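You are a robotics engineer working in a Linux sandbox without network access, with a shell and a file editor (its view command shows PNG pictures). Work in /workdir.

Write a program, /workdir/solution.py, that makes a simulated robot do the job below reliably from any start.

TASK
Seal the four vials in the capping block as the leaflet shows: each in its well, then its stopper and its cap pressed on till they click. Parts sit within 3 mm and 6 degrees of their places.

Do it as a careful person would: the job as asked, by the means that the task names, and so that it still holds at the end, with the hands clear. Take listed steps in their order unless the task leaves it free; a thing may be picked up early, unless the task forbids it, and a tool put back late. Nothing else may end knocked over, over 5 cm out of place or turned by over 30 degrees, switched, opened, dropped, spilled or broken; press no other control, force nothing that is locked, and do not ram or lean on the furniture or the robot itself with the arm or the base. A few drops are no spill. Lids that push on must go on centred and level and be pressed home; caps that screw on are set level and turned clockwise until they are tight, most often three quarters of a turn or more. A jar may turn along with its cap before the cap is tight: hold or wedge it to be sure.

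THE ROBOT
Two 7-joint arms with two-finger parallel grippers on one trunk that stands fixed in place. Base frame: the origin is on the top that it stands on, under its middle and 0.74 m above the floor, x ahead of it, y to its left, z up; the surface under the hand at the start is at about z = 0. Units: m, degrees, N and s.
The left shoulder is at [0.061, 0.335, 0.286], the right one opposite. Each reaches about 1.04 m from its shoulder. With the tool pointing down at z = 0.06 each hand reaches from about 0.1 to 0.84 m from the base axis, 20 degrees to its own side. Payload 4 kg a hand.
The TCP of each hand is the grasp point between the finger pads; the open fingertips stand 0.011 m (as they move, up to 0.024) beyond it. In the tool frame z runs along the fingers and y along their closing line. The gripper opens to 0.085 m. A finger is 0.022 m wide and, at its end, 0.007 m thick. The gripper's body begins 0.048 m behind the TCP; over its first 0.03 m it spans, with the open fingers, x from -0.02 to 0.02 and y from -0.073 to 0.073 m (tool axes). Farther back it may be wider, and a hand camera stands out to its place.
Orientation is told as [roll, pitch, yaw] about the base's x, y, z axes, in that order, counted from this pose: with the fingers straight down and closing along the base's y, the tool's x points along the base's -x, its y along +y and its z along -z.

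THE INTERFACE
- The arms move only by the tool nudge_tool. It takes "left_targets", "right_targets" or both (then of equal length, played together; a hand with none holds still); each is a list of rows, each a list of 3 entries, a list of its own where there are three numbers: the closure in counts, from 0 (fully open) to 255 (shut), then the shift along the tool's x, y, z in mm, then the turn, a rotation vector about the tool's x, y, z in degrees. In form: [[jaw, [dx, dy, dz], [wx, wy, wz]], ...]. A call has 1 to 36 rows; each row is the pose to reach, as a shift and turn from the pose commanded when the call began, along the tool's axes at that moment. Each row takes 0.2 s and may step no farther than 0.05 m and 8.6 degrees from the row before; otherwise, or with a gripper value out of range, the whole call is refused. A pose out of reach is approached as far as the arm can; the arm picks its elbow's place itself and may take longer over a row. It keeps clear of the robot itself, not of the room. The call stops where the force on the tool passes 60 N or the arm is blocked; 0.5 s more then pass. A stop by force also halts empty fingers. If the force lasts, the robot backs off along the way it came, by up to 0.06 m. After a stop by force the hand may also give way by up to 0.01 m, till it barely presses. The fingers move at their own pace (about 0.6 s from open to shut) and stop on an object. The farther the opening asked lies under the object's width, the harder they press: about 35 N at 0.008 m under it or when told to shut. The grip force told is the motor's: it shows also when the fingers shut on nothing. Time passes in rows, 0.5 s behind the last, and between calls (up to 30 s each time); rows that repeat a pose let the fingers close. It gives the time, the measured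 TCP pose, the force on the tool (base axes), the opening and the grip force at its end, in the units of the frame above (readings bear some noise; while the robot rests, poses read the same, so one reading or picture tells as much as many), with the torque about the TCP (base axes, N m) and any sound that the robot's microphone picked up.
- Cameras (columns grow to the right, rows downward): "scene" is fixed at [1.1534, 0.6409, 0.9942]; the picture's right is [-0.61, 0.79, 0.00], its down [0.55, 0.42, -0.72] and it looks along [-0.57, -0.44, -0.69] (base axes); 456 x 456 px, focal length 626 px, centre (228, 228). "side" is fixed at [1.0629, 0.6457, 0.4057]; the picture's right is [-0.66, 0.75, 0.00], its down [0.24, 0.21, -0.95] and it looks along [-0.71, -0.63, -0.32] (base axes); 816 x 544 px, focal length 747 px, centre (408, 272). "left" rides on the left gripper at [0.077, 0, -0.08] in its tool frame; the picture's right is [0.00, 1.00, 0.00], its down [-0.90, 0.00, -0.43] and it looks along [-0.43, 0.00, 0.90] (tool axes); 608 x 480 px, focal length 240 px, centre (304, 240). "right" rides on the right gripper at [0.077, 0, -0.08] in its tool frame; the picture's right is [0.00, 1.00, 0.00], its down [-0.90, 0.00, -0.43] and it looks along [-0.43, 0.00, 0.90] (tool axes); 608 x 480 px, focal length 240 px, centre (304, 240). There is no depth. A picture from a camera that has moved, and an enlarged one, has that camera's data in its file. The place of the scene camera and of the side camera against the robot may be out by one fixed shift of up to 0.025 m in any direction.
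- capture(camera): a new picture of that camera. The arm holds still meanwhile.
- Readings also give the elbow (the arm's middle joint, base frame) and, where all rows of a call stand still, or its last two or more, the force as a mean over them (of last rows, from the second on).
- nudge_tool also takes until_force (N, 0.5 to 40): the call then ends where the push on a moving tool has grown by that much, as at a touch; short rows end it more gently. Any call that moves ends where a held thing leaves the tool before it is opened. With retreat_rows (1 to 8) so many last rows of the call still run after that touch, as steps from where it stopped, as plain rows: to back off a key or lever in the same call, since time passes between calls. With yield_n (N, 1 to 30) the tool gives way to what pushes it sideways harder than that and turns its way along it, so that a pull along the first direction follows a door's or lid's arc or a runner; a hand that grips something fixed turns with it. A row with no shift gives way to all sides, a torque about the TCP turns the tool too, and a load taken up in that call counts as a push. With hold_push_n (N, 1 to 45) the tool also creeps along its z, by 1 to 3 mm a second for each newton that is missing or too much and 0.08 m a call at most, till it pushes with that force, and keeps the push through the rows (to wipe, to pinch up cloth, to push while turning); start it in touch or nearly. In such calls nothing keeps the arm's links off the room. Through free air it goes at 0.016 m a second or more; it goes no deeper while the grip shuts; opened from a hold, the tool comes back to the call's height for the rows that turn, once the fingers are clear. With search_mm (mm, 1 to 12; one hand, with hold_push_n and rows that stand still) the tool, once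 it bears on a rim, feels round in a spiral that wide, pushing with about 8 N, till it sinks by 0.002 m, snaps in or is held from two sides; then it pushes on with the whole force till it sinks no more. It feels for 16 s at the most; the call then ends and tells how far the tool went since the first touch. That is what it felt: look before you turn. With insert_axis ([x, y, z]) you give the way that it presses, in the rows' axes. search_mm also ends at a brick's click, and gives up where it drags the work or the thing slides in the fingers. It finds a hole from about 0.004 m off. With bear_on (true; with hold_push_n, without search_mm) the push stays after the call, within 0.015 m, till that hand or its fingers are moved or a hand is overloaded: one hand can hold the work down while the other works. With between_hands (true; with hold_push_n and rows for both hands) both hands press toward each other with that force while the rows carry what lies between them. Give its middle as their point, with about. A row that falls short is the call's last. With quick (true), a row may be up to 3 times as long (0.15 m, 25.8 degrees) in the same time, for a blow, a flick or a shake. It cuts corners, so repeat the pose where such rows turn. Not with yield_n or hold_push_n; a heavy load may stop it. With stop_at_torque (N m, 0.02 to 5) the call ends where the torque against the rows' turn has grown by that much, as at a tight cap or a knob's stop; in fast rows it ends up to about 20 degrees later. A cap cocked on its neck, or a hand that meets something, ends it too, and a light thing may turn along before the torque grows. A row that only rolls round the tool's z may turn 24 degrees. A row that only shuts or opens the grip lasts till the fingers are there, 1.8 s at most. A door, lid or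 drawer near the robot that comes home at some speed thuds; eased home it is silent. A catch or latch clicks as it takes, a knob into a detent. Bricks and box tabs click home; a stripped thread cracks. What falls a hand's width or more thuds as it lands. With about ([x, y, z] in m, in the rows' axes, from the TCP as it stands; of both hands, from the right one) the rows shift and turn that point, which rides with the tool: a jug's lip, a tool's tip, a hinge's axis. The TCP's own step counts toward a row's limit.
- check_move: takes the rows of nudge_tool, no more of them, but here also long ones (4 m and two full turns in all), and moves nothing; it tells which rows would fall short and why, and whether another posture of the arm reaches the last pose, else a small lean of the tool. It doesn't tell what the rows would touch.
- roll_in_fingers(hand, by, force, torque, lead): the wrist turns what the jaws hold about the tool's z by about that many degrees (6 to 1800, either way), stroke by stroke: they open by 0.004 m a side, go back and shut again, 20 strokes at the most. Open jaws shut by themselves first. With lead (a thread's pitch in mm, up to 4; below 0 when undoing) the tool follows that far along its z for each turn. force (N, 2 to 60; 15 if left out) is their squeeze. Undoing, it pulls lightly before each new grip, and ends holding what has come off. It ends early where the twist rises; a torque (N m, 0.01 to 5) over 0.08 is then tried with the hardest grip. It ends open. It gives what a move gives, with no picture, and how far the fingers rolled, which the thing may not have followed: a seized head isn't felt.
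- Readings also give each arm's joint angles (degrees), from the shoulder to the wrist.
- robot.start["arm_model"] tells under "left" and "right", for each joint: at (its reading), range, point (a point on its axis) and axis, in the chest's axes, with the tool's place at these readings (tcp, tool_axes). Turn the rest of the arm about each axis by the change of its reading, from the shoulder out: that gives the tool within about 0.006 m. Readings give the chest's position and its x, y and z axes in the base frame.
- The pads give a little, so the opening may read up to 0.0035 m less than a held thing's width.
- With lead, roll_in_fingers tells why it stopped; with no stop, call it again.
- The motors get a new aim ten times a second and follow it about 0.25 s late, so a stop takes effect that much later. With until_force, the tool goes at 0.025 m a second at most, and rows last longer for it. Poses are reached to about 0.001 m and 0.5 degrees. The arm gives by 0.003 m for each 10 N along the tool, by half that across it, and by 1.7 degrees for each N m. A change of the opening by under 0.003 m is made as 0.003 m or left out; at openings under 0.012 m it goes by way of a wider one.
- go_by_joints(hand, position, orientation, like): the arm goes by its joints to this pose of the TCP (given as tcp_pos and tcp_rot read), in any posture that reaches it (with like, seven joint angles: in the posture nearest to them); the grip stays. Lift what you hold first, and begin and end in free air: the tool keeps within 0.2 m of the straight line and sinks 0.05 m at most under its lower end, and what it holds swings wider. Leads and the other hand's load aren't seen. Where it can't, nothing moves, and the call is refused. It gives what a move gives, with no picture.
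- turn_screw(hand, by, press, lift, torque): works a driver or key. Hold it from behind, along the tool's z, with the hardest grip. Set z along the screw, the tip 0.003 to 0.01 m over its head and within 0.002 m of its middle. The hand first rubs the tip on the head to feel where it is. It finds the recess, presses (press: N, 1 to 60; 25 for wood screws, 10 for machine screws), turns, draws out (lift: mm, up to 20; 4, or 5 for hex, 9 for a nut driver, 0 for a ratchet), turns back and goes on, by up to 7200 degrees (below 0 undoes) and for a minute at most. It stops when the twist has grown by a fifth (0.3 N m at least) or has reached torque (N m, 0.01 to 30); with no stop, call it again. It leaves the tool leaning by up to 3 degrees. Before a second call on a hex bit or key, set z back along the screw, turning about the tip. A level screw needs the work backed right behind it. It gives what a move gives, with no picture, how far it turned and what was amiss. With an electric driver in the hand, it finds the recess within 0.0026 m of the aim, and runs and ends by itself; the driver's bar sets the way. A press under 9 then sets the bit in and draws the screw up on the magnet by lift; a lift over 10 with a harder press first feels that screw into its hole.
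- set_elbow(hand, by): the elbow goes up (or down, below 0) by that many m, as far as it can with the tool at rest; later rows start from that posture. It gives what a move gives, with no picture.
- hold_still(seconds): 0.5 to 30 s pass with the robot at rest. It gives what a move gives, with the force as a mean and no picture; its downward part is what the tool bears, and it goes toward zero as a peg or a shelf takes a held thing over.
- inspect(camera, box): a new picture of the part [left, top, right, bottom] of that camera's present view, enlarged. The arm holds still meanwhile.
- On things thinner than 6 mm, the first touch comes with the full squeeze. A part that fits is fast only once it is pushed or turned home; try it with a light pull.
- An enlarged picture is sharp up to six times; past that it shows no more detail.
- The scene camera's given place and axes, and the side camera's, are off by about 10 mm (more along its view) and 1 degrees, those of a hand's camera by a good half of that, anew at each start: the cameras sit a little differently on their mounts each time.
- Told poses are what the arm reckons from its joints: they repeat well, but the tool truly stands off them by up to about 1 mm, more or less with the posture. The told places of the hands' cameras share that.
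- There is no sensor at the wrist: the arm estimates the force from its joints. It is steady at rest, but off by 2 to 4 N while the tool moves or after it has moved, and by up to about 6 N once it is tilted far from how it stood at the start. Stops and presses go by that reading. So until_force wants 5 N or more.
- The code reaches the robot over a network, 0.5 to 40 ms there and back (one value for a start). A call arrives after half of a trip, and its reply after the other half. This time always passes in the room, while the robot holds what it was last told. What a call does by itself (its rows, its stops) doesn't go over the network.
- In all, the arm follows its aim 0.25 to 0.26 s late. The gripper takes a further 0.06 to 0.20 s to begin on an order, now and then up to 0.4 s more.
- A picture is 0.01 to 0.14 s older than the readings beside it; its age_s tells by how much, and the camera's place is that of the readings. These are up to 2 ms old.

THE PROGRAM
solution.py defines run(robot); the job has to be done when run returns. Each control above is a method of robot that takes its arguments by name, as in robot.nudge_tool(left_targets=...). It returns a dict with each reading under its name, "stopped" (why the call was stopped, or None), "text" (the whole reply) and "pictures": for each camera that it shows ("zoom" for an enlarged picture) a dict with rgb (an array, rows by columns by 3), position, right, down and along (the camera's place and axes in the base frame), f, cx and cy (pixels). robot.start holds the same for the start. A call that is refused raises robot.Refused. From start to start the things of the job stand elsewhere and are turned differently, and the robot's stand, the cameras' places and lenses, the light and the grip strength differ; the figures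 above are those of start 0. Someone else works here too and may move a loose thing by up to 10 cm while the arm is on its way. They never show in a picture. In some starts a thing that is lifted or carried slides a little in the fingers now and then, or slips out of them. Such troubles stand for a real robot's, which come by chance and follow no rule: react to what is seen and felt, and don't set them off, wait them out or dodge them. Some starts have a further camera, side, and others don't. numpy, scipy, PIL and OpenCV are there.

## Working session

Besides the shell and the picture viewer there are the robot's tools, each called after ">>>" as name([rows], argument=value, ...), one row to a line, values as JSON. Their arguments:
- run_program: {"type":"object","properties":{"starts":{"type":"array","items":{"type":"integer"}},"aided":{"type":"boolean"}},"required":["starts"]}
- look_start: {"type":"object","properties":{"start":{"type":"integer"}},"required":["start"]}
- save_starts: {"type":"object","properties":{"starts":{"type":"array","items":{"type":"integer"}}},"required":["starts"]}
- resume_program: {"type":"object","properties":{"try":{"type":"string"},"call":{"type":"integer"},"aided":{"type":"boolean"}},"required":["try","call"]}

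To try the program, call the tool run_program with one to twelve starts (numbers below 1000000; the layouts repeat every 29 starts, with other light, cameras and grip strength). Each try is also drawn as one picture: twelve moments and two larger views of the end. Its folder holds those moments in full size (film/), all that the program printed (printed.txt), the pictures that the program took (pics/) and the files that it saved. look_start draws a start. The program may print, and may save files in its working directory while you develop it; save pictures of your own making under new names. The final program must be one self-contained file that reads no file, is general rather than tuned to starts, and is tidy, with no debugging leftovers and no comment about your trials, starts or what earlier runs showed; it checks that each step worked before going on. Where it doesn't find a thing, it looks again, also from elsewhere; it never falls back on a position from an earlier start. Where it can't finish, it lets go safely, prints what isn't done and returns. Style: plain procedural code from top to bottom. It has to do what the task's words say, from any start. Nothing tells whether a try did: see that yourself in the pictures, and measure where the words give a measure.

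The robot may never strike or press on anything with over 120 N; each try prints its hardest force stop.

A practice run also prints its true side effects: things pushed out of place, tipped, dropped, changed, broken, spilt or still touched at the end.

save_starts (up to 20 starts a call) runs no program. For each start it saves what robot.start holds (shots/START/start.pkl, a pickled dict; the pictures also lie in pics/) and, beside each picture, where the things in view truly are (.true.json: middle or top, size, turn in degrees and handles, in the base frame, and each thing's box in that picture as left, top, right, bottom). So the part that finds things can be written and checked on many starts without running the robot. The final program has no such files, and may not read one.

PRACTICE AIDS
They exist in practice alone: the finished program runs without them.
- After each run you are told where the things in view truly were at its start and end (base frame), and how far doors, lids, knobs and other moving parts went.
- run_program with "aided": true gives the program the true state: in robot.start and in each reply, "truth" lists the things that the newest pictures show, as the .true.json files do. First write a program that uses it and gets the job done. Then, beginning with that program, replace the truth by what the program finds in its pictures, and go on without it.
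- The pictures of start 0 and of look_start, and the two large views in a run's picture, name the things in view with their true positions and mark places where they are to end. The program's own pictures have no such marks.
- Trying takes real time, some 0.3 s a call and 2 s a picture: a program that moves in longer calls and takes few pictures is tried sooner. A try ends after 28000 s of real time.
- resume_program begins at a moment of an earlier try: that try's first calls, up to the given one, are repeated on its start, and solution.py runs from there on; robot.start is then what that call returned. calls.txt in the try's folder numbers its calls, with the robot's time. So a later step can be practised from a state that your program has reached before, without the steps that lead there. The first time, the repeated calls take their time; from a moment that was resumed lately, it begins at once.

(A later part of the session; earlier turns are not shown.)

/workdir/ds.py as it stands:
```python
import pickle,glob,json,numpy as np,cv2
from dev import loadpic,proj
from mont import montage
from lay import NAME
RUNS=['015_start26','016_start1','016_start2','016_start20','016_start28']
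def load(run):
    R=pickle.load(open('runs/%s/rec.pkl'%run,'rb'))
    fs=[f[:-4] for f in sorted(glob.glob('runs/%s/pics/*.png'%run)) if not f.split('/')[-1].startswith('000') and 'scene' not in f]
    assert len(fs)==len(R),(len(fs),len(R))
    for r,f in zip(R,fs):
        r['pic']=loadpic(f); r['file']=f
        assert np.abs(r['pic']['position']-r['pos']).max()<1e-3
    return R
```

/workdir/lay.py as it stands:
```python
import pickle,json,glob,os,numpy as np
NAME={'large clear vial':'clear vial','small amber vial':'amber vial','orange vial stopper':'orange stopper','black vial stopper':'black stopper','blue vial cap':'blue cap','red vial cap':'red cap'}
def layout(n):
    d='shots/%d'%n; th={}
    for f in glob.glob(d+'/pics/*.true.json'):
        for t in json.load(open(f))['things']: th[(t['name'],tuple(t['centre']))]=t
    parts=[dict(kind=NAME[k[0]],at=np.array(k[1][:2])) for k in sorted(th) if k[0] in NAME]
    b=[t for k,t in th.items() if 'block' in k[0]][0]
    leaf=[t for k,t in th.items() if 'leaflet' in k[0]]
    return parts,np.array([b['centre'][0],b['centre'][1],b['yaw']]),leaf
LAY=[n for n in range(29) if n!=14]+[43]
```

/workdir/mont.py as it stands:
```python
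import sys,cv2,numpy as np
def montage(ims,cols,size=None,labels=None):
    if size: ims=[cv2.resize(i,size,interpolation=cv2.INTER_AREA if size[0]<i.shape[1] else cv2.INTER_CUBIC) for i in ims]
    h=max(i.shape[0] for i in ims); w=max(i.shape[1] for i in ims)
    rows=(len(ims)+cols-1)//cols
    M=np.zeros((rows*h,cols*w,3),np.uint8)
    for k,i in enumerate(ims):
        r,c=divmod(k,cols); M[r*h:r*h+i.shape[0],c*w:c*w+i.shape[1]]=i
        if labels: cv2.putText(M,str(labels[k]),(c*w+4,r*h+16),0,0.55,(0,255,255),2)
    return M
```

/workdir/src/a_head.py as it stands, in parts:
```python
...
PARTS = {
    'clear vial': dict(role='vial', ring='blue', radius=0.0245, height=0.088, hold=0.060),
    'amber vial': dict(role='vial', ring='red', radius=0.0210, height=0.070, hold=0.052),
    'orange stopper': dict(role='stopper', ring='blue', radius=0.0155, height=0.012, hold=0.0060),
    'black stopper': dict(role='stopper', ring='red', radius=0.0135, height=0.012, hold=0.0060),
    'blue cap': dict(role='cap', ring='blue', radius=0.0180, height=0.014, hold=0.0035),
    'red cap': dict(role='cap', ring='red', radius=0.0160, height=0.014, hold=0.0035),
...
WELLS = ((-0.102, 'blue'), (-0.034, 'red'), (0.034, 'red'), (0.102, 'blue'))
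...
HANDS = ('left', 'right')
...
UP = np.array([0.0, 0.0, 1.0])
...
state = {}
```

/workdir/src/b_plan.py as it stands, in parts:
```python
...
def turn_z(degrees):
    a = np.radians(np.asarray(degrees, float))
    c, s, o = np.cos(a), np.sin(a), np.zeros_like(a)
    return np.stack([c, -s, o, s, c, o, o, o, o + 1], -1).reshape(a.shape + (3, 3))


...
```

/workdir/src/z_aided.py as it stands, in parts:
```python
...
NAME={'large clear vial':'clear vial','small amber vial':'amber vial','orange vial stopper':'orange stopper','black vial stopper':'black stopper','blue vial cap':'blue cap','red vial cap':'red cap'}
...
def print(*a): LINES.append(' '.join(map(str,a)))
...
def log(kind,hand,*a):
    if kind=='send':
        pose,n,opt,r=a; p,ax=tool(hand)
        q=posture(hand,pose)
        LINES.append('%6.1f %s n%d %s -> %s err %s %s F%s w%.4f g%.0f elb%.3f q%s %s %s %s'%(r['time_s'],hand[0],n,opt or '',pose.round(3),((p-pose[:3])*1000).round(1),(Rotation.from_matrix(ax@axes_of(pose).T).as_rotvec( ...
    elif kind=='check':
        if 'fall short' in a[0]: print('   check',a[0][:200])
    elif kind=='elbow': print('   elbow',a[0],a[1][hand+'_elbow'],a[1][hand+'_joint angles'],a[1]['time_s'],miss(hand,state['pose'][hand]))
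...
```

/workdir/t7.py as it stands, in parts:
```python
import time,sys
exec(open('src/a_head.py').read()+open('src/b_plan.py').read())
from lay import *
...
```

View /workdir/v/c.png

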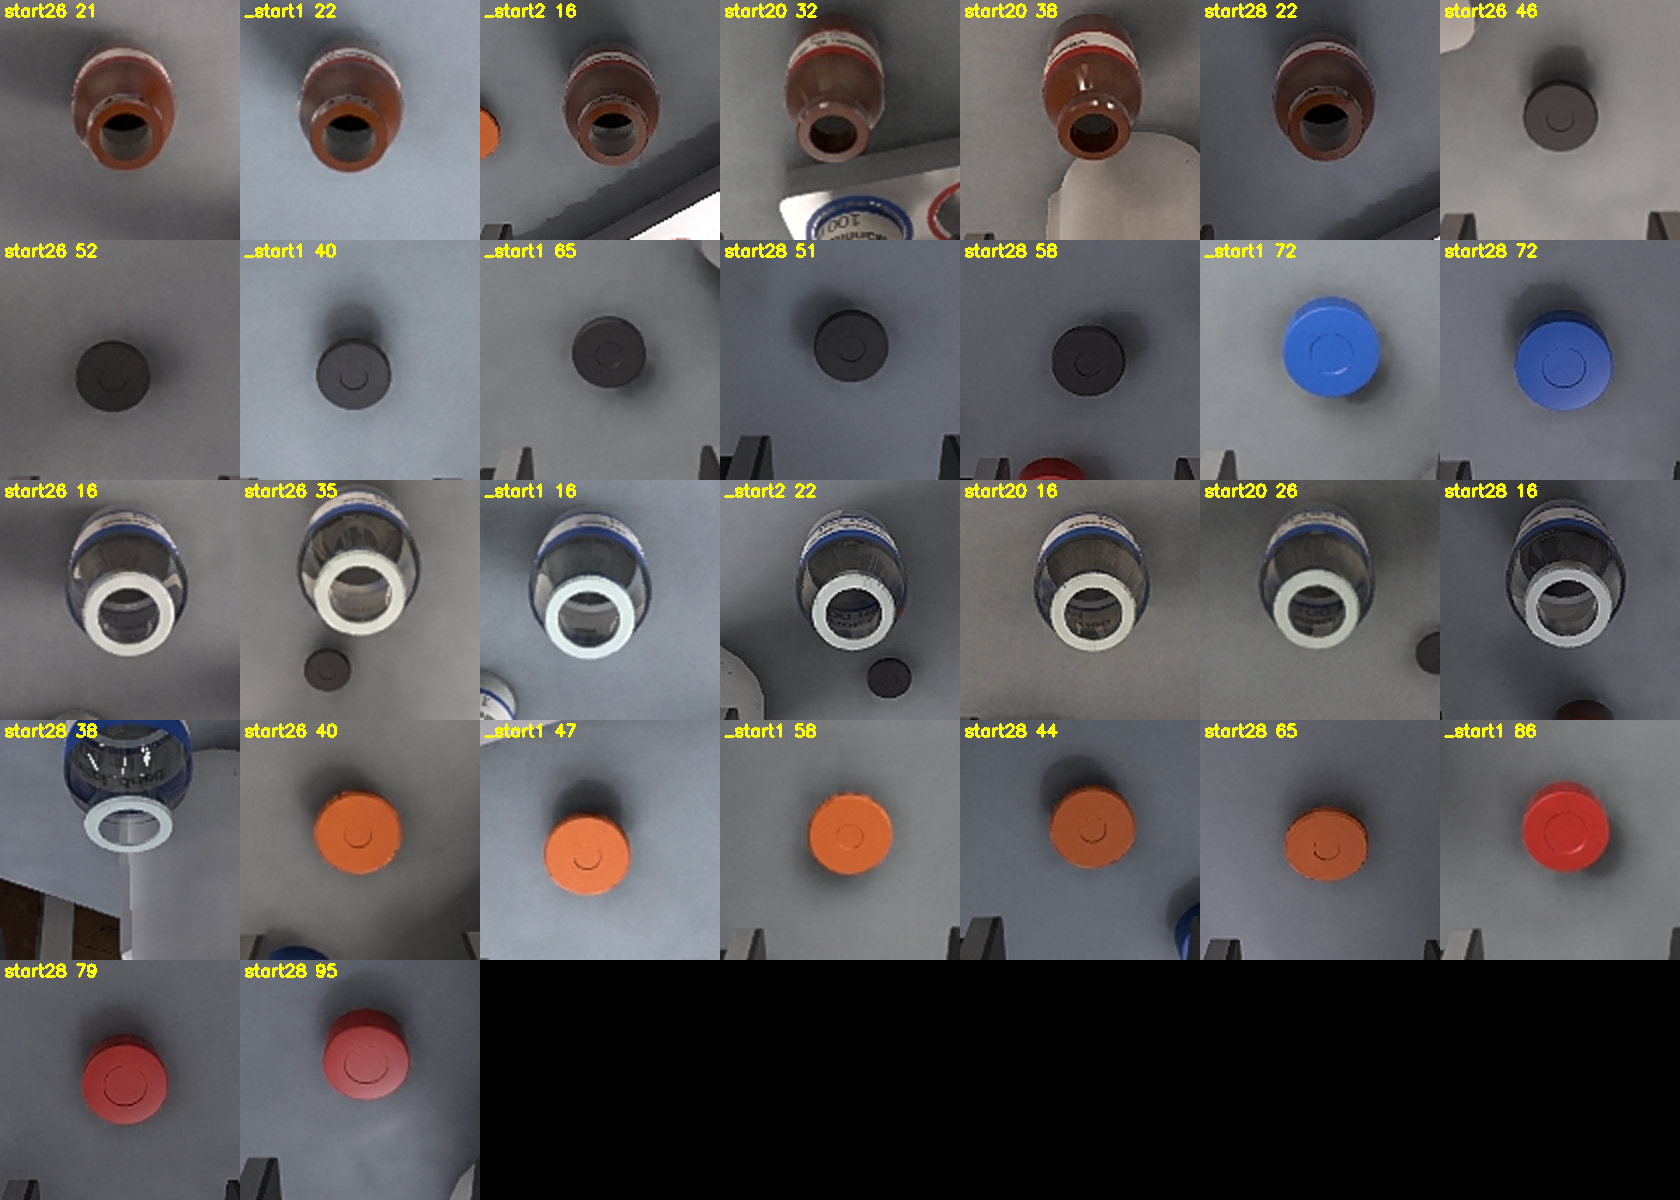

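```bash
cd /workdir && cat > src/d_see.py <<'E'

# ---------------------------------------------------------------- seeing

def view_of(hand, picture):
    rgb = cv2.GaussianBlur(picture['rgb'].astype(np.float32), (0, 0), 0.6)
    return dict(hand=hand, colours=np.log(rgb + 12), place=np.array(picture['position'], float), f=picture['f'],
                axes=np.stack([picture[axis] for axis in ('right', 'down', 'along')], 1).astype(float),
                centre=np.array([picture['cx'], picture['cy']]) - 0.5)


def camera(view):
    """The place and axes of a view's camera, corrected for how it sits on its mount."""
    mount = state['mount'][view['hand']]
    return view['place'] + view['axes'] @ mount[:3], view['axes'] @ Rotation.from_rotvec(mount[3:]).as_matrix()


def project(view, points):
    place, axes = camera(view)
    d = (points - place) @ axes
    return view['centre'] + view['f'] * d[..., :2] / np.maximum(d[..., 2:], 0.01)


def on_level(view, pixels, z):
    """Where the rays through pixels meet a level plane."""
    place, axes = camera(view)
    rays = (pixels - view['centre']) / view['f'] @ axes[:, :2].T + axes[:, 2]
    return place[:2] + rays[..., :2] * ((z - place[2]) / rays[..., 2])[..., None]


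def sample(view, points):
    """The logarithm of the colour that is seen at points in the room; NaN outside the picture."""
    pixels = project(view, points).reshape(-1, 2)
    channels = [ndimage.map_coordinates(view['colours'][..., k], pixels.T[::-1], order=1, cval=np.nan) for k in range(3)]
    return np.stack(channels, -1).reshape(points.shape)


def spokes(count):
    return turn_z((np.arange(count) + 0.5) * 360 / count)[..., 0]


def level_map(view, image, z, corner, size, cell):
    """An image redrawn as seen from straight above, true for what lies at the height z."""
    place, axes = camera(view)
    lens = np.array([[view['f'], 0, view['centre'][0]], [0, view['f'], view['centre'][1]], [0, 0, 1]])
    plane = np.stack([[0, cell, 0], [cell, 0, 0], np.r_[corner, z] - place], 1)
    return cv2.warpPerspective(image, lens @ axes.T @ plane, (size, size), flags=cv2.INTER_LINEAR | cv2.WARP_INVERSE_MAP,
                               borderMode=cv2.BORDER_REPLICATE)


def spot(view, kind):
    """Places where a view shows round things of a kind, as (score, [x, y])."""
    look = LOOKS[kind]
    place, axes = camera(view)
    cell = max(place[2], 0.2) / 220
    size = int(2 * 1.45 * place[2] / cell)
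    corner = place[:2] + 0.25 * place[2] * axes[:2, 2] / np.hypot(*axes[:2, 2]) - size * cell / 2
    trait = view['colours'] @ np.array(look['trait'], np.float32)
    maps = {z: level_map(view, trait, z, corner, size, cell) for _, z in [look['on'], *look['off']]}
    pad = int(0.04 / cell) + 1

    def at(radius, z, spoke):
        i, j = np.rint(radius * spoke[:2] / cell).astype(int) + pad
        return maps[z][i:size - 2 * pad + i, j:size - 2 * pad + j]

    score = 0
    for spoke in spokes(16):
        off = [at(*circle, spoke) for circle in look['off']]
        beside = np.maximum(*off) if look.get('hollow') else np.minimum(*off)
        score = score + np.clip(at(*look['on'], spoke) - beside, -1, 1) / 16
    score = cv2.GaussianBlur(score, (0, 0), 0.0015 / cell)
    peaks = np.argwhere((score > 0.45) & (score == ndimage.maximum_filter(score, int(0.03 / cell))))
    return [(score[i, j], corner + (np.array([i, j]) + pad) * cell) for i, j in peaks]
E
cat > src/a2.py <<'E'
BLUE, RED, PALE = np.array([-1, 0, 1]), np.array([1, -0.5, -0.5]), np.ones(3) / 3
LOOKS = {
    'clear vial': dict(trait=PALE / 0.3, on=(0.0133, 0.088), off=((0.0195, 0.088), (0.007, 0.088)), hollow=True),
    'amber vial': dict(trait=RED / 0.3, on=(0.015, 0.048), off=((0.027, 0.060), (0.027, 0.002))),
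    'orange stopper': dict(trait=RED / 0.5, on=(0.0115, 0.012), off=((0.0195, 0.012), (0.0195, 0.005))),
    'black stopper': dict(trait=-PALE / 0.25, on=(0.0100, 0.012), off=((0.0170, 0.012), (0.0170, 0.005))),
    'blue cap': dict(trait=BLUE / 0.5, on=(0.014, 0.014), off=((0.022, 0.014), (0.022, 0))),
    'red cap': dict(trait=RED / 0.5, on=(0.012, 0.014), off=((0.020, 0.014), (0.020, 0))),
    'blue ring': dict(trait=BLUE / 0.3, on=(0.0292, 0.026), off=((0.0345, 0.026), (0.023, 0.026)), hollow=True),
    'red ring': dict(trait=RED / 0.3, on=(0.0257, 0.026), off=((0.031, 0.026), (0.020, 0.026)), hollow=True),
}
E
cat > p1.py <<'E'
from ds import *
import time
exec(open('src/a_head.py').read()+open('src/a2.py').read()+open('src/b_plan.py').read()+open('src/d_see.py').read())
state['mount']={h:np.zeros(6) for h in HANDS}
import sys
R=load(sys.argv[1]); ims=[]
COL={'clear vial':(255,255,255),'amber vial':(0,200,200),'orange stopper':(0,140,255),'black stopper':(0,255,0),'blue cap':(255,255,0),'red cap':(255,0,255),'blue ring':(255,100,0),'red ring':(0,0,255)}
t0=time.time()
for r in R[:12:int(sys.argv[2])]:
    v=view_of(r['hand'],r['pic']); im=r['pic']['rgb'][...,::-1].copy()
    for n,k in enumerate(LOOKS):
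        for s,xy in spot(v,k):
            if s<0.6: continue
            u=project(v,np.r_[xy,LOOKS[k]['on'][1]])
            cv2.putText(im,'%d'%(s*99),(int(u[0])+8,int(u[1])-8+4*n),0,0.4,COL[k],1); cv2.circle(im,(int(u[0]),int(u[1])),2,COL[k],-1)
    ims.append(im)
print(time.time()-t0)
cv2.imwrite('v/c.png',montage(ims,3,size=(608,480)))
E
python3 p1.py 016_start28 2
```

```text
1.3004493713378906
```

View /workdir/v/c.png

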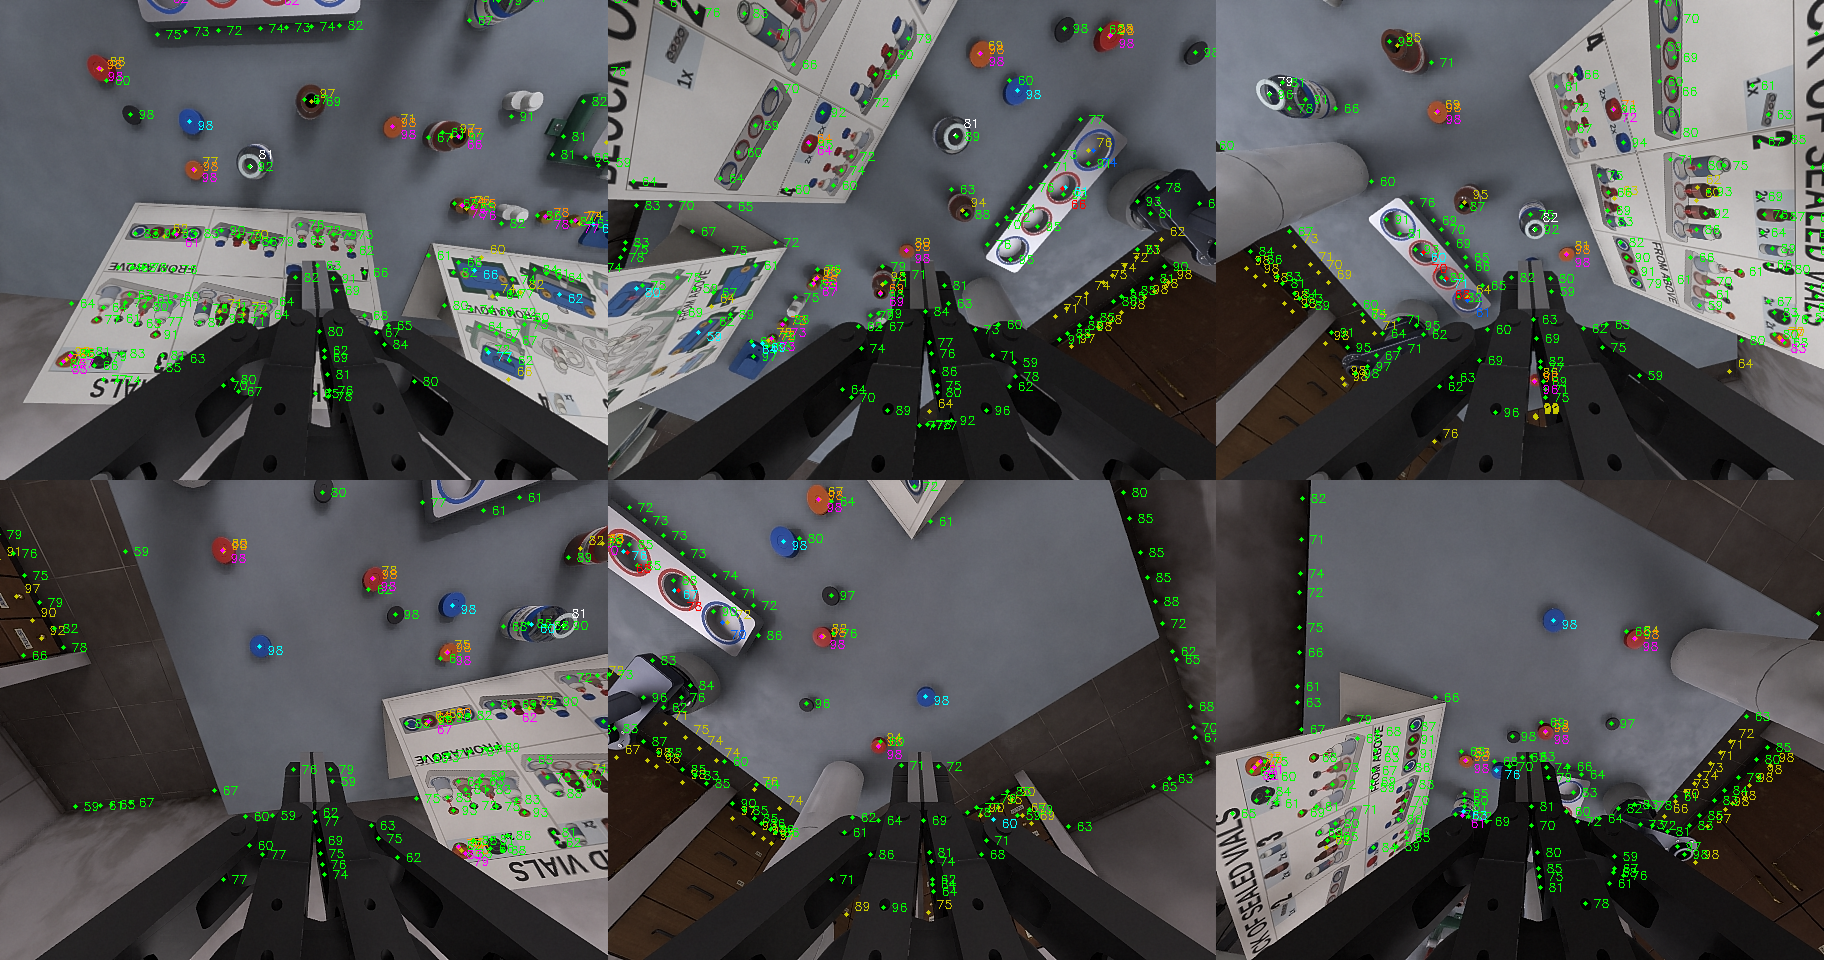

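```bash
cd /workdir && cat >> src/d_see.py <<'E'


def outline(view, circles, centre, count=48):
    """Points and outward normals of the edges that a round thing shows to a view."""
    points, normals = [], []
    for radius, z, half in circles:
        ring = centre + radius * spokes(count) + z * UP
        facing = np.sign(np.sum((camera(view)[0] - ring) * spokes(count), 1))
        points.append(ring[facing != -half])
        normals.append(spokes(count)[facing != -half])
    return np.concatenate(points), np.concatenate(normals)


def edge_strength(view, points, normals):
    """How strongly the colour changes across each point of an outline, from 0 to 1."""
    pixel = np.linalg.norm(points - camera(view)[0], axis=-1, keepdims=True) / view['f']
    change = np.linalg.norm(sample(view, points + 0.7 * pixel * normals) - sample(view, points - 0.7 * pixel * normals), axis=-1)
    return np.nan_to_num(change / (change + 0.3))


def best_shift(view, points, normals, reach, ways=np.eye(3)[:2]):
    """The shift along two ways that lays an outline best on the edges in a view, and how well it then lies."""
    shift, step = np.zeros(3), min(reach / 3, 0.6 * np.linalg.norm(points[0] - camera(view)[0]) / view['f'])
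    for _ in range(3):
        ticks = np.arange(-np.ceil(reach / step), np.ceil(reach / step) + 1) * step
        shifts = shift + np.stack(np.meshgrid(ticks, ticks), -1).reshape(-1, 2) @ ways
        fit = edge_strength(view, points + shifts[:, None], normals).mean(1)
        shift, reach, step = shifts[fit.argmax()], step, step / 3
    return shift, fit.max()


def pinpoint(view, kind, at, reach, rest=0.0):
    """The exact [x, y] of a thing that stands at the height rest near a place, and how well its edges fit."""
    shift, fit = best_shift(view, *outline(view, LOOKS[kind]['edges'], np.r_[at, rest]), reach)
    return at + shift[:2], fit
E
cat >> src/a2.py <<'E'
ALL, NEAR, FAR = 0, 1, -1
for k,e in {'clear vial':((0.0158,0.088,ALL),(0.0108,0.088,ALL)),
 'amber vial':((0.01375,0.07,ALL),(0.009,0.07,ALL),(0.021,0.045,ALL)),
 'orange stopper':((0.0155,0.012,FAR),(0.0155,0.008,NEAR)),
 'black stopper':((0.0135,0.012,FAR),(0.0135,0.008,NEAR)),
 'blue cap':((0.018,0.014,FAR),(0.018,0,NEAR)),
 'red cap':((0.016,0.014,FAR),(0.016,0,NEAR)),
 'blue ring':((0.0272,0.026,ALL),(0.0312,0.026,ALL)),
 'red ring':((0.0237,0.026,ALL),(0.0277,0.026,ALL))}.items(): LOOKS[k]['edges']=e
E
cat > pv.py <<'E'
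from ds import *
import time,sys
exec(open('src/a_head.py').read()+open('src/a2.py').read()+open('src/b_plan.py').read()+open('src/d_see.py').read())
state['mount']={h:np.zeros(6) for h in HANDS}
np.set_printoptions(precision=3,suppress=True,linewidth=170)
def truths(T):
    out=[]
    for t in T or []:
        if t['name'] in NAME and t['foot_top_z'][0]<0.002: out.append((NAME[t['name']],np.array(t['centre'][:2])))
        if 'block' in t['name']:
            for o,c in WELLS: out.append((c+' ring',np.array(t['centre'][:2])+o*turn_z(t['yaw'])[:2,0]))
    return out
def truemount(R,h):
    obs=[]
    for r in R:
        if r['hand']==h and r['tag'] in('survey','calib','pick'):
            v=view_of(h,r['pic']); T=truths(r['truth'])
            for k in ('blue cap','red cap','orange stopper','blue ring','red ring'):
                if 'ring' in k and sum(r['done']): continue
                for s,xy in spot(v,k):
                    c=[p for kk,p in T if kk==k and np.hypot(*(p-xy))<0.03]
                    if s>(0.9 if 'ring' not in k else 0.6) and c:
                        z=LOOKS[k]['on'][1]; p,fit=pinpoint(v,k,xy,0.004)
                        obs.append((v,project(v,np.r_[p,z]),np.r_[c[0],z],k))
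    def res(m):
        state['mount'][h]=m
        return np.concatenate([project(v,P)-u for v,u,P,k in obs])
    s=least_squares(res,np.zeros(6),loss='soft_l1',f_scale=0.5); e=res(s.x)
    return s.x,np.median(np.abs(e)),len(obs)
E
python3 - <<'E'
from pv import *
M={}
for run in RUNS:
    R=load(run); M[run]={}
    for h in HANDS:
        state['mount'][h]=np.zeros(6)
        m,e,n=truemount(R,h); M[run][h]=m
        print(run,h,m[:3]*1000,np.degrees(m[3:]),round(e,2),n)
pickle.dump(M,open('mounts.pkl','wb'))
E
```

```text
015_start26 left [-2.071  2.779  3.297] [-0.139  0.336  0.814] 0.31 68
015_start26 right [-3.689 -1.353  3.147] [ 0.686  0.619 -0.098] 0.47 81
016_start1 left [ 3.637 -3.52   3.932] [ 0.128 -0.237 -0.195] 0.34 91
016_start1 right [-5.652  5.28  -1.898] [0.344 0.443 0.234] 0.59 48
016_start2 left [-1.872 -4.868 -5.314] [ 0.591  0.233 -0.863] 0.5 44
016_start2 right [ -5.42   -1.194 -15.945] [ 0.475 -0.039 -0.751] 0.75 73
016_start20 left [-6.394 -2.649 -8.326] [ 0.154 -0.09   0.102] 0.34 31
016_start20 right [ 0.206 -3.185 -7.925] [-0.383 -0.091 -0.63 ] 0.25 58
016_start28 left [-5.377  5.787  2.691] [-0.063  0.365  0.153] 0.3 54
016_start28 right [-3.96   0.544 -0.779] [ 0.285  0.392 -0.213] 0.47 79
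```

```bash
cd /workdir && python3 - <<'E'
from pv import *
M=pickle.load(open('mounts.pkl','rb'))
for run in RUNS:
  R=load(run); state['mount']=dict(M[run])
  for h in HANDS:
    obs=[]
    for r in R:
        if r['hand']==h and r['tag'] in('survey','calib','pick'):
            v=view_of(h,r['pic']); T=truths(r['truth'])
            for k in ('blue cap','red cap','orange stopper','blue ring','red ring'):
                if 'ring' in k and sum(r['done']): continue
                for s,xy in spot(v,k):
                    c=[p for kk,p in T if kk==k and np.hypot(*(p-xy))<0.008]
                    if s>(0.9 if 'ring' not in k else 0.6) and c:
                        z=LOOKS[k]['on'][1]; p,fit=pinpoint(v,k,xy,0.004)
                        obs.append((v,project(v,np.r_[p,z]),np.r_[c[0],z],k,r['tag']))
    def res(m):
        state['mount'][h]=m[:6]; o=[]
        for v,u,P,k,t in obs:
            q=(project(v,P)-v['centre'])/v['f']; q=q*(1+m[6]+m[7]*(q@q))
            o.append(q*v['f']+v['centre']+m[8:10]-u)
        return np.concatenate(o)
    out=[]
    for free in ([],[6],[7],[6,7],[6,7,8,9]):
        idx=list(range(6))+free
        def f(x):
            m=np.zeros(10); m[idx]=x; return res(m)
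        s=least_squares(f,np.r_[M[run][h],np.zeros(len(free))],loss='soft_l1',f_scale=0.5); e=f(s.x)
        out.append('%.2f %s'%(np.median(np.abs(e)),np.round(s.x[6:],3)))
    print(run,h,obs[0][0]['f'],' | '.join(out),s.x[:3]*1000)
E
```

```text
015_start26 left 240.3 0.30 [] | 0.33 [-0.005] | 0.30 [-0.001] | 0.33 [-0.005 -0.001] | 0.33 [-0.003 -0.003  0.026  1.559] [-2.2    2.855  4.035]
015_start26 right 240.3 0.47 [] | 0.42 [-0.007] | 0.49 [-0.002] | 0.42 [-0.007 -0.001] | 0.41 [-0.008 -0.     0.535 -0.567] [-3.266 -2.185  5.986]
016_start1 left 240.3 0.29 [] | 0.27 [0.006] | 0.31 [0.002] | 0.29 [0.007 0.002] | 0.29 [0.007 0.002 0.015 0.411] [ 3.462 -3.191  1.61 ]
016_start1 right 240.3 0.64 [] | 0.64 [0.007] | 0.63 [0.003] | 0.67 [0.007 0.002] | 0.56 [ 0.009 -0.001  0.391  2.26 ] [-5.541  6.037 -5.355]
016_start2 left 240.3 0.51 [] | 0.48 [-0.01] | 0.50 [-0.005] | 0.47 [-0.008 -0.005] | 0.30 [ -0.175  -0.001  -0.784 -18.775] [-2.728 -9.724 73.722]
016_start2 right 240.3 0.69 [] | 0.64 [0.01] | 0.68 [-0.] | 0.64 [ 0.01  -0.002] | 0.61 [ 0.012 -0.004  0.542  2.354] [ -4.579  -0.285 -19.169]
016_start20 left 240.3 0.29 [] | 0.25 [0.005] | 0.28 [0.001] | 0.25 [0.004 0.   ] | 0.24 [ 0.001  0.002 -1.028 -0.671] [-7.575 -2.813 -9.062]
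016_start20 right 240.3 0.23 [] | 0.22 [-0.001] | 0.22 [-0.] | 0.23 [-0.001 -0.   ] | 0.23 [-0.002 -0.    -0.039 -0.659] [ 0.325 -3.578 -7.224]
016_start28 left 240.3 0.30 [] | 0.31 [-0.002] | 0.30 [-0.001] | 0.30 [-0.002 -0.   ] | 0.30 [-0.002 -0.    -0.092 -0.144] [-5.486  5.708  3.352]
016_start28 right 240.3 0.49 [] | 0.48 [0.007] | 0.51 [0.003] | 0.48 [0.006 0.001] | 0.45 [0.006 0.    0.804 0.972] [-3.484  1.14  -2.818]
```

```bash
cd /workdir && python3 - <<'E'
from pv import *
M=pickle.load(open('mounts.pkl','rb'))
for run,h in [('016_start2','right'),('016_start1','right'),('016_start28','right')]:
    R=load(run); state['mount']=dict(M[run]); print(run)
    for i,r in enumerate(R):
        if r['hand']==h and r['tag'] in('survey','calib','pick'):
            v=view_of(h,r['pic']); T=truths(r['truth']); o=[]
            for k in ('blue cap','red cap','orange stopper','blue ring','red ring'):
                if 'ring' in k and sum(r['done']): continue
                for s,xy in spot(v,k):
                    c=[p for kk,p in T if kk==k and np.hypot(*(p-xy))<0.008]
                    if s>(0.9 if 'ring' not in k else 0.6) and c:
                        p,fit=pinpoint(v,k,xy,0.004); o.append('%s%s(%.1f %.1f)'%(k[0],k.split()[1][0],*((p-c[0])*1000)))
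            print(' ',i,r['tag'],r['pic']['age_s'],' '.join(o))
E
```

```text
016_start2
  6 survey 0.107 bc(0.2 1.4) bc(0.1 1.1) rc(0.8 1.6) rc(0.8 1.0) os(0.9 0.1) os(0.8 1.1)
  7 survey 0.09 bc(-0.3 1.9) bc(-0.4 1.1) rc(0.6 1.8)
  8 survey 0.083 bc(0.4 1.4) bc(0.2 1.1) rc(0.6 1.8) os(1.0 1.3) br(-1.0 1.8) br(0.8 2.2) rr(-0.6 1.6) rr(0.3 2.5)
  9 survey 0.09 bc(0.1 1.8) bc(0.4 0.8) rc(0.9 2.3) rc(1.6 1.3) os(2.3 0.6) os(2.5 1.0) br(2.0 3.1)
  10 survey 0.093 bc(-0.6 1.4) bc(-0.2 0.9) rc(0.4 1.7) rc(0.1 1.3) os(2.0 1.4) br(-1.3 2.1)
  11 survey 0.076 bc(0.1 0.8) bc(-0.2 0.8) rc(0.4 1.4) rc(-0.1 1.1) os(0.3 -0.6) os(0.6 0.7) br(-1.2 1.4) br(0.7 1.7) rr(-0.5 1.7) rr(0.1 1.6)
  12 calib 0.093 rc(0.1 0.8) os(0.8 -0.1) os(-0.0 1.0) br(-0.5 1.5) br(1.1 1.1) rr(0.1 1.4) rr(0.5 1.1)
  13 calib 0.082 bc(0.0 2.6) bc(-0.3 2.2) rc(0.6 2.4) os(0.4 1.8) br(-0.2 2.0) br(1.5 1.3) rr(0.4 1.9) rr(1.0 1.7)
  14 calib 0.107 rc(-0.4 1.3) os(-0.2 0.9) os(-0.3 2.1) br(-0.8 1.9) br(1.0 1.6) rr(0.0 2.0) rr(0.4 1.8)
  15 calib 0.085 bc(-1.2 2.2) bc(-1.4 1.7) rc(-0.6 2.1) os(-0.8 0.5) br(-1.2 2.1) br(0.7 1.7) rr(-0.6 2.1) rr(-0.1 1.8)
  16 pick 0.092 rc(1.6 1.7) rc(1.0 1.6) os(1.2 0.1) os(1.3 1.5) br(-0.1 1.3) br(1.2 1.2) rr(0.5 1.0) rr(0.9 2.0)
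  22 pick 0.081 rc(-0.9 3.0) os(-0.2 2.2) os(-0.4 5.0)
  27 pick 0.102 rc(0.2 2.3) os(0.5 1.6) os(0.3 4.2)
016_start1
  6 survey 0.023 bc(0.9 1.5) rc(0.8 1.5) os(-0.6 0.6) br(-1.3 2.1)
  7 survey 0.033 bc(1.2 1.8) rc(0.7 1.0)
  8 survey 0.044 bc(1.2 1.2) rc(-0.1 0.2) rc(0.8 0.8) os(-0.5 0.7) br(-1.7 2.2)
  9 survey 0.021 bc(-0.6 0.5) bc(1.1 1.2) rc(0.6 -0.4) rc(1.0 0.6) os(1.3 -1.5) os(-0.1 -0.0) br(-1.3 1.2) br(-0.9 2.5) rr(-1.2 2.0)
  10 survey 0.041 bc(1.0 1.3) rc(0.7 -0.7)
  11 survey 0.029 bc(0.8 1.6) rc(0.0 0.3) rc(0.7 1.1) os(-0.0 -0.9) os(-1.2 -2.6)
  54 calib 0.024 bc(-0.1 1.8) rc(0.4 1.1) rc(1.3 1.7) os(0.6 1.4)
  55 calib 0.043 bc(-0.2 0.7) bc(1.6 0.6) rc(1.6 0.4)
  56 calib 0.028 bc(0.5 0.4) rc(1.6 -0.5) rc(2.4 0.2) os(0.4 -0.3)
  57 calib 0.031 bc(1.2 1.9) bc(2.9 1.7) rc(2.6 0.9)
  58 pick 0.031 rc(2.0 0.9) os(1.2 0.9)
  65 pick 0.046 rc(1.5 0.9)
  72 pick 0.031 bc(0.2 0.5)
  79 pick 0.019 bc(0.8 1.2) rc(0.4 0.9)
  86 pick 0.049 rc(0.8 1.5)
  93 pick 0.046 rc(-0.5 1.1)
016_start28
  6 survey 0.04 bc(0.5 0.7) bc(1.0 1.9) rc(0.3 2.0) rc(0.0 1.1) os(-0.7 1.4)
  7 survey 0.041 bc(1.4 1.3) rc(0.9 1.2) rc(0.5 0.9)
  8 survey 0.031 bc(0.6 0.6) bc(1.1 1.2) rc(0.0 1.1) rc(0.1 0.9) os(-0.1 0.8) br(-0.9 1.2) rr(-1.0 0.5) rr(-0.9 1.3)
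  9 survey 0.022 bc(0.4 0.7) bc(0.8 1.4) rc(-0.0 1.4) rc(-0.1 1.1) os(0.2 0.5) os(0.1 0.6) rr(-1.8 1.7) rr(-1.7 1.4)
  10 survey 0.022 bc(0.7 1.1) rc(-0.3 1.5) rc(-0.7 0.9) os(-0.2 0.6)
  11 survey 0.023 bc(0.5 1.3) bc(0.9 1.6) rc(0.3 1.9) rc(0.2 1.4) os(-0.1 -0.9) os(0.2 1.5) br(-0.6 1.0) br(-0.6 0.9) rr(-0.4 1.1) rr(-0.3 1.0)
  12 calib 0.026 os(-0.4 1.0) br(-1.3 0.7) br(-0.7 0.8) rr(-1.0 0.7) rr(-0.8 0.7)
  13 calib 0.021 bc(1.2 1.1) rc(0.9 1.3) os(0.2 1.8) br(-0.1 0.6) br(0.4 0.4) rr(0.1 0.6) rr(0.2 0.6)
  14 calib 0.025 bc(1.0 1.4) os(-0.5 0.8) os(-1.1 3.0) br(-0.5 0.9) br(0.1 0.8) rr(-0.3 1.0) rr(-0.1 1.0)
  15 calib 0.04 bc(0.7 1.7) rc(0.1 1.8) os(-0.5 2.4) br(-1.1 1.3) br(-0.7 1.4) rr(-1.0 1.4) rr(-0.9 1.4)
  16 pick 0.019 bc(0.6 0.8) rc(0.6 1.4) os(-0.2 1.4) br(-0.4 0.3) rr(-0.7 -0.5)
  22 pick 0.04 bc(0.6 0.9) os(0.0 0.3)
  28 pick 0.044 os(0.8 1.5)
  58 pick 0.023 bc(1.3 0.6) rc(0.7 1.3)
  65 pick 0.037 os(0.5 0.3)
  72 pick 0.034 bc(-0.0 0.6) rc(0.0 1.0)
  79 pick 0.02 rc(0.0 0.6)
  81 pick 0.044 rc(-0.5 0.5)
  88 pick 0.029 bc(1.3 0.9)
```

```bash
cd /workdir && python3 - <<'E'
from pv import *
import matplotlib
E
python3 - <<'E'
from pv import *
M=pickle.load(open('mounts.pkl','rb'))
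from collections import defaultdict
prof=defaultdict(list); ims=[]
dr=np.arange(-0.003,0.00301,0.0001)
for run in RUNS:
    R=load(run); state['mount']=dict(M[run])
    for i,r in enumerate(R):
        if r['tag'] in('calib','pick'):
            v=view_of(r['hand'],r['pic']); T=truths(r['truth'])
            for k,c in T:
                if 'ring' in k and sum(r['done']): continue
                u=project(v,np.r_[c,LOOKS[k]['on'][1]])
                if not(150<u[0]<450 and 60<u[1]<260): continue
                p,fit=pinpoint(v,k,c,0.004)
                for e in LOOKS[k]['edges']:
                    P,N=outline(v,[e],np.r_[p,0])
                    if len(P): prof[k,e].append(edge_strength(v,P+dr[:,None,None]*N,N).mean(1))
                if k=='amber vial' and r['tag']=='pick':
                    im=cv2.resize(r['pic']['rgb'][...,::-1],None,fx=5,fy=5,interpolation=cv2.INTER_CUBIC)
                    for q in project(v,outline(v,list(LOOKS[k]['edges'])+[(0.021,0.002,NEAR)],np.r_[p,0])[0]): cv2.circle(im,tuple(((q+0.5)*5).astype(int)),1,(0,255,0),-1)
                    a=((u+0.5)*5).astype(int); ims.append(im[a[1]-270:a[1]+130,a[0]-200:a[0]+200])
for k in sorted(prof):
    P=np.array(prof[k]); pk=dr[P.argmax(1)]*1000
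    print(k,len(P),'peak dr %.2f'%(dr[P.mean(0).argmax()]*1000),'med %.2f'%np.median(pk),'iqr',np.percentile(pk,[25,75]),'str %.2f'%P.max(1).mean())
cv2.imwrite('v/c.png',montage(ims[:8],4,size=(400,400)))
E
```

```text
('amber vial', (0.009, 0.07, 0)) 21 peak dr -0.00 med -0.00 iqr [-0.1  0.1] str 0.66
('amber vial', (0.01375, 0.07, 0)) 21 peak dr -0.10 med -0.00 iqr [-0.4  0.1] str 0.57
('amber vial', (0.021, 0.045, 0)) 21 peak dr -0.40 med -0.20 iqr [-0.4  0.3] str 0.51
('black stopper', (0.0135, 0.008, 1)) 23 peak dr -0.30 med -0.30 iqr [-0.45 -0.2 ] str 0.71
('black stopper', (0.0135, 0.012, -1)) 23 peak dr -0.40 med -0.40 iqr [-0.5 -0.3] str 0.73
('blue cap', (0.018, 0, 1)) 33 peak dr -0.60 med -0.60 iqr [-0.7 -0.6] str 0.60
('blue cap', (0.018, 0.014, -1)) 33 peak dr -0.80 med -0.80 iqr [-0.9 -0.7] str 0.53
('blue ring', (0.0272, 0.026, 0)) 29 peak dr 0.20 med 0.10 iqr [0.1 0.2] str 0.67
('blue ring', (0.0312, 0.026, 0)) 29 peak dr 0.10 med 0.10 iqr [0.1 0.1] str 0.70
('clear vial', (0.0108, 0.088, 0)) 12 peak dr -0.00 med -0.00 iqr [-0.1    0.025] str 0.77
('clear vial', (0.0158, 0.088, 0)) 12 peak dr 0.20 med 0.30 iqr [0.1   0.325] str 0.69
('orange stopper', (0.0155, 0.008, 1)) 31 peak dr -0.30 med -0.40 iqr [-1.25 -0.3 ] str 0.62
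('orange stopper', (0.0155, 0.012, -1)) 32 peak dr -0.40 med -0.40 iqr [-0.6 -0.3] str 0.57
('red cap', (0.016, 0, 1)) 15 peak dr -0.70 med -0.80 iqr [-0.9 -0.6] str 0.66
('red cap', (0.016, 0.014, -1)) 15 peak dr -0.90 med -0.80 iqr [-1.2 -0.8] str 0.54
('red ring', (0.0237, 0.026, 0)) 34 peak dr 0.30 med 0.30 iqr [0.2 0.4] str 0.68
('red ring', (0.0277, 0.026, 0)) 34 peak dr -0.00 med -0.00 iqr [-0.1  0.1] str 0.72Traceback (most recent call last):
  File "<stdin>", line 2, in <module>
ModuleNotFoundError: No module named 'matplotlib'
```

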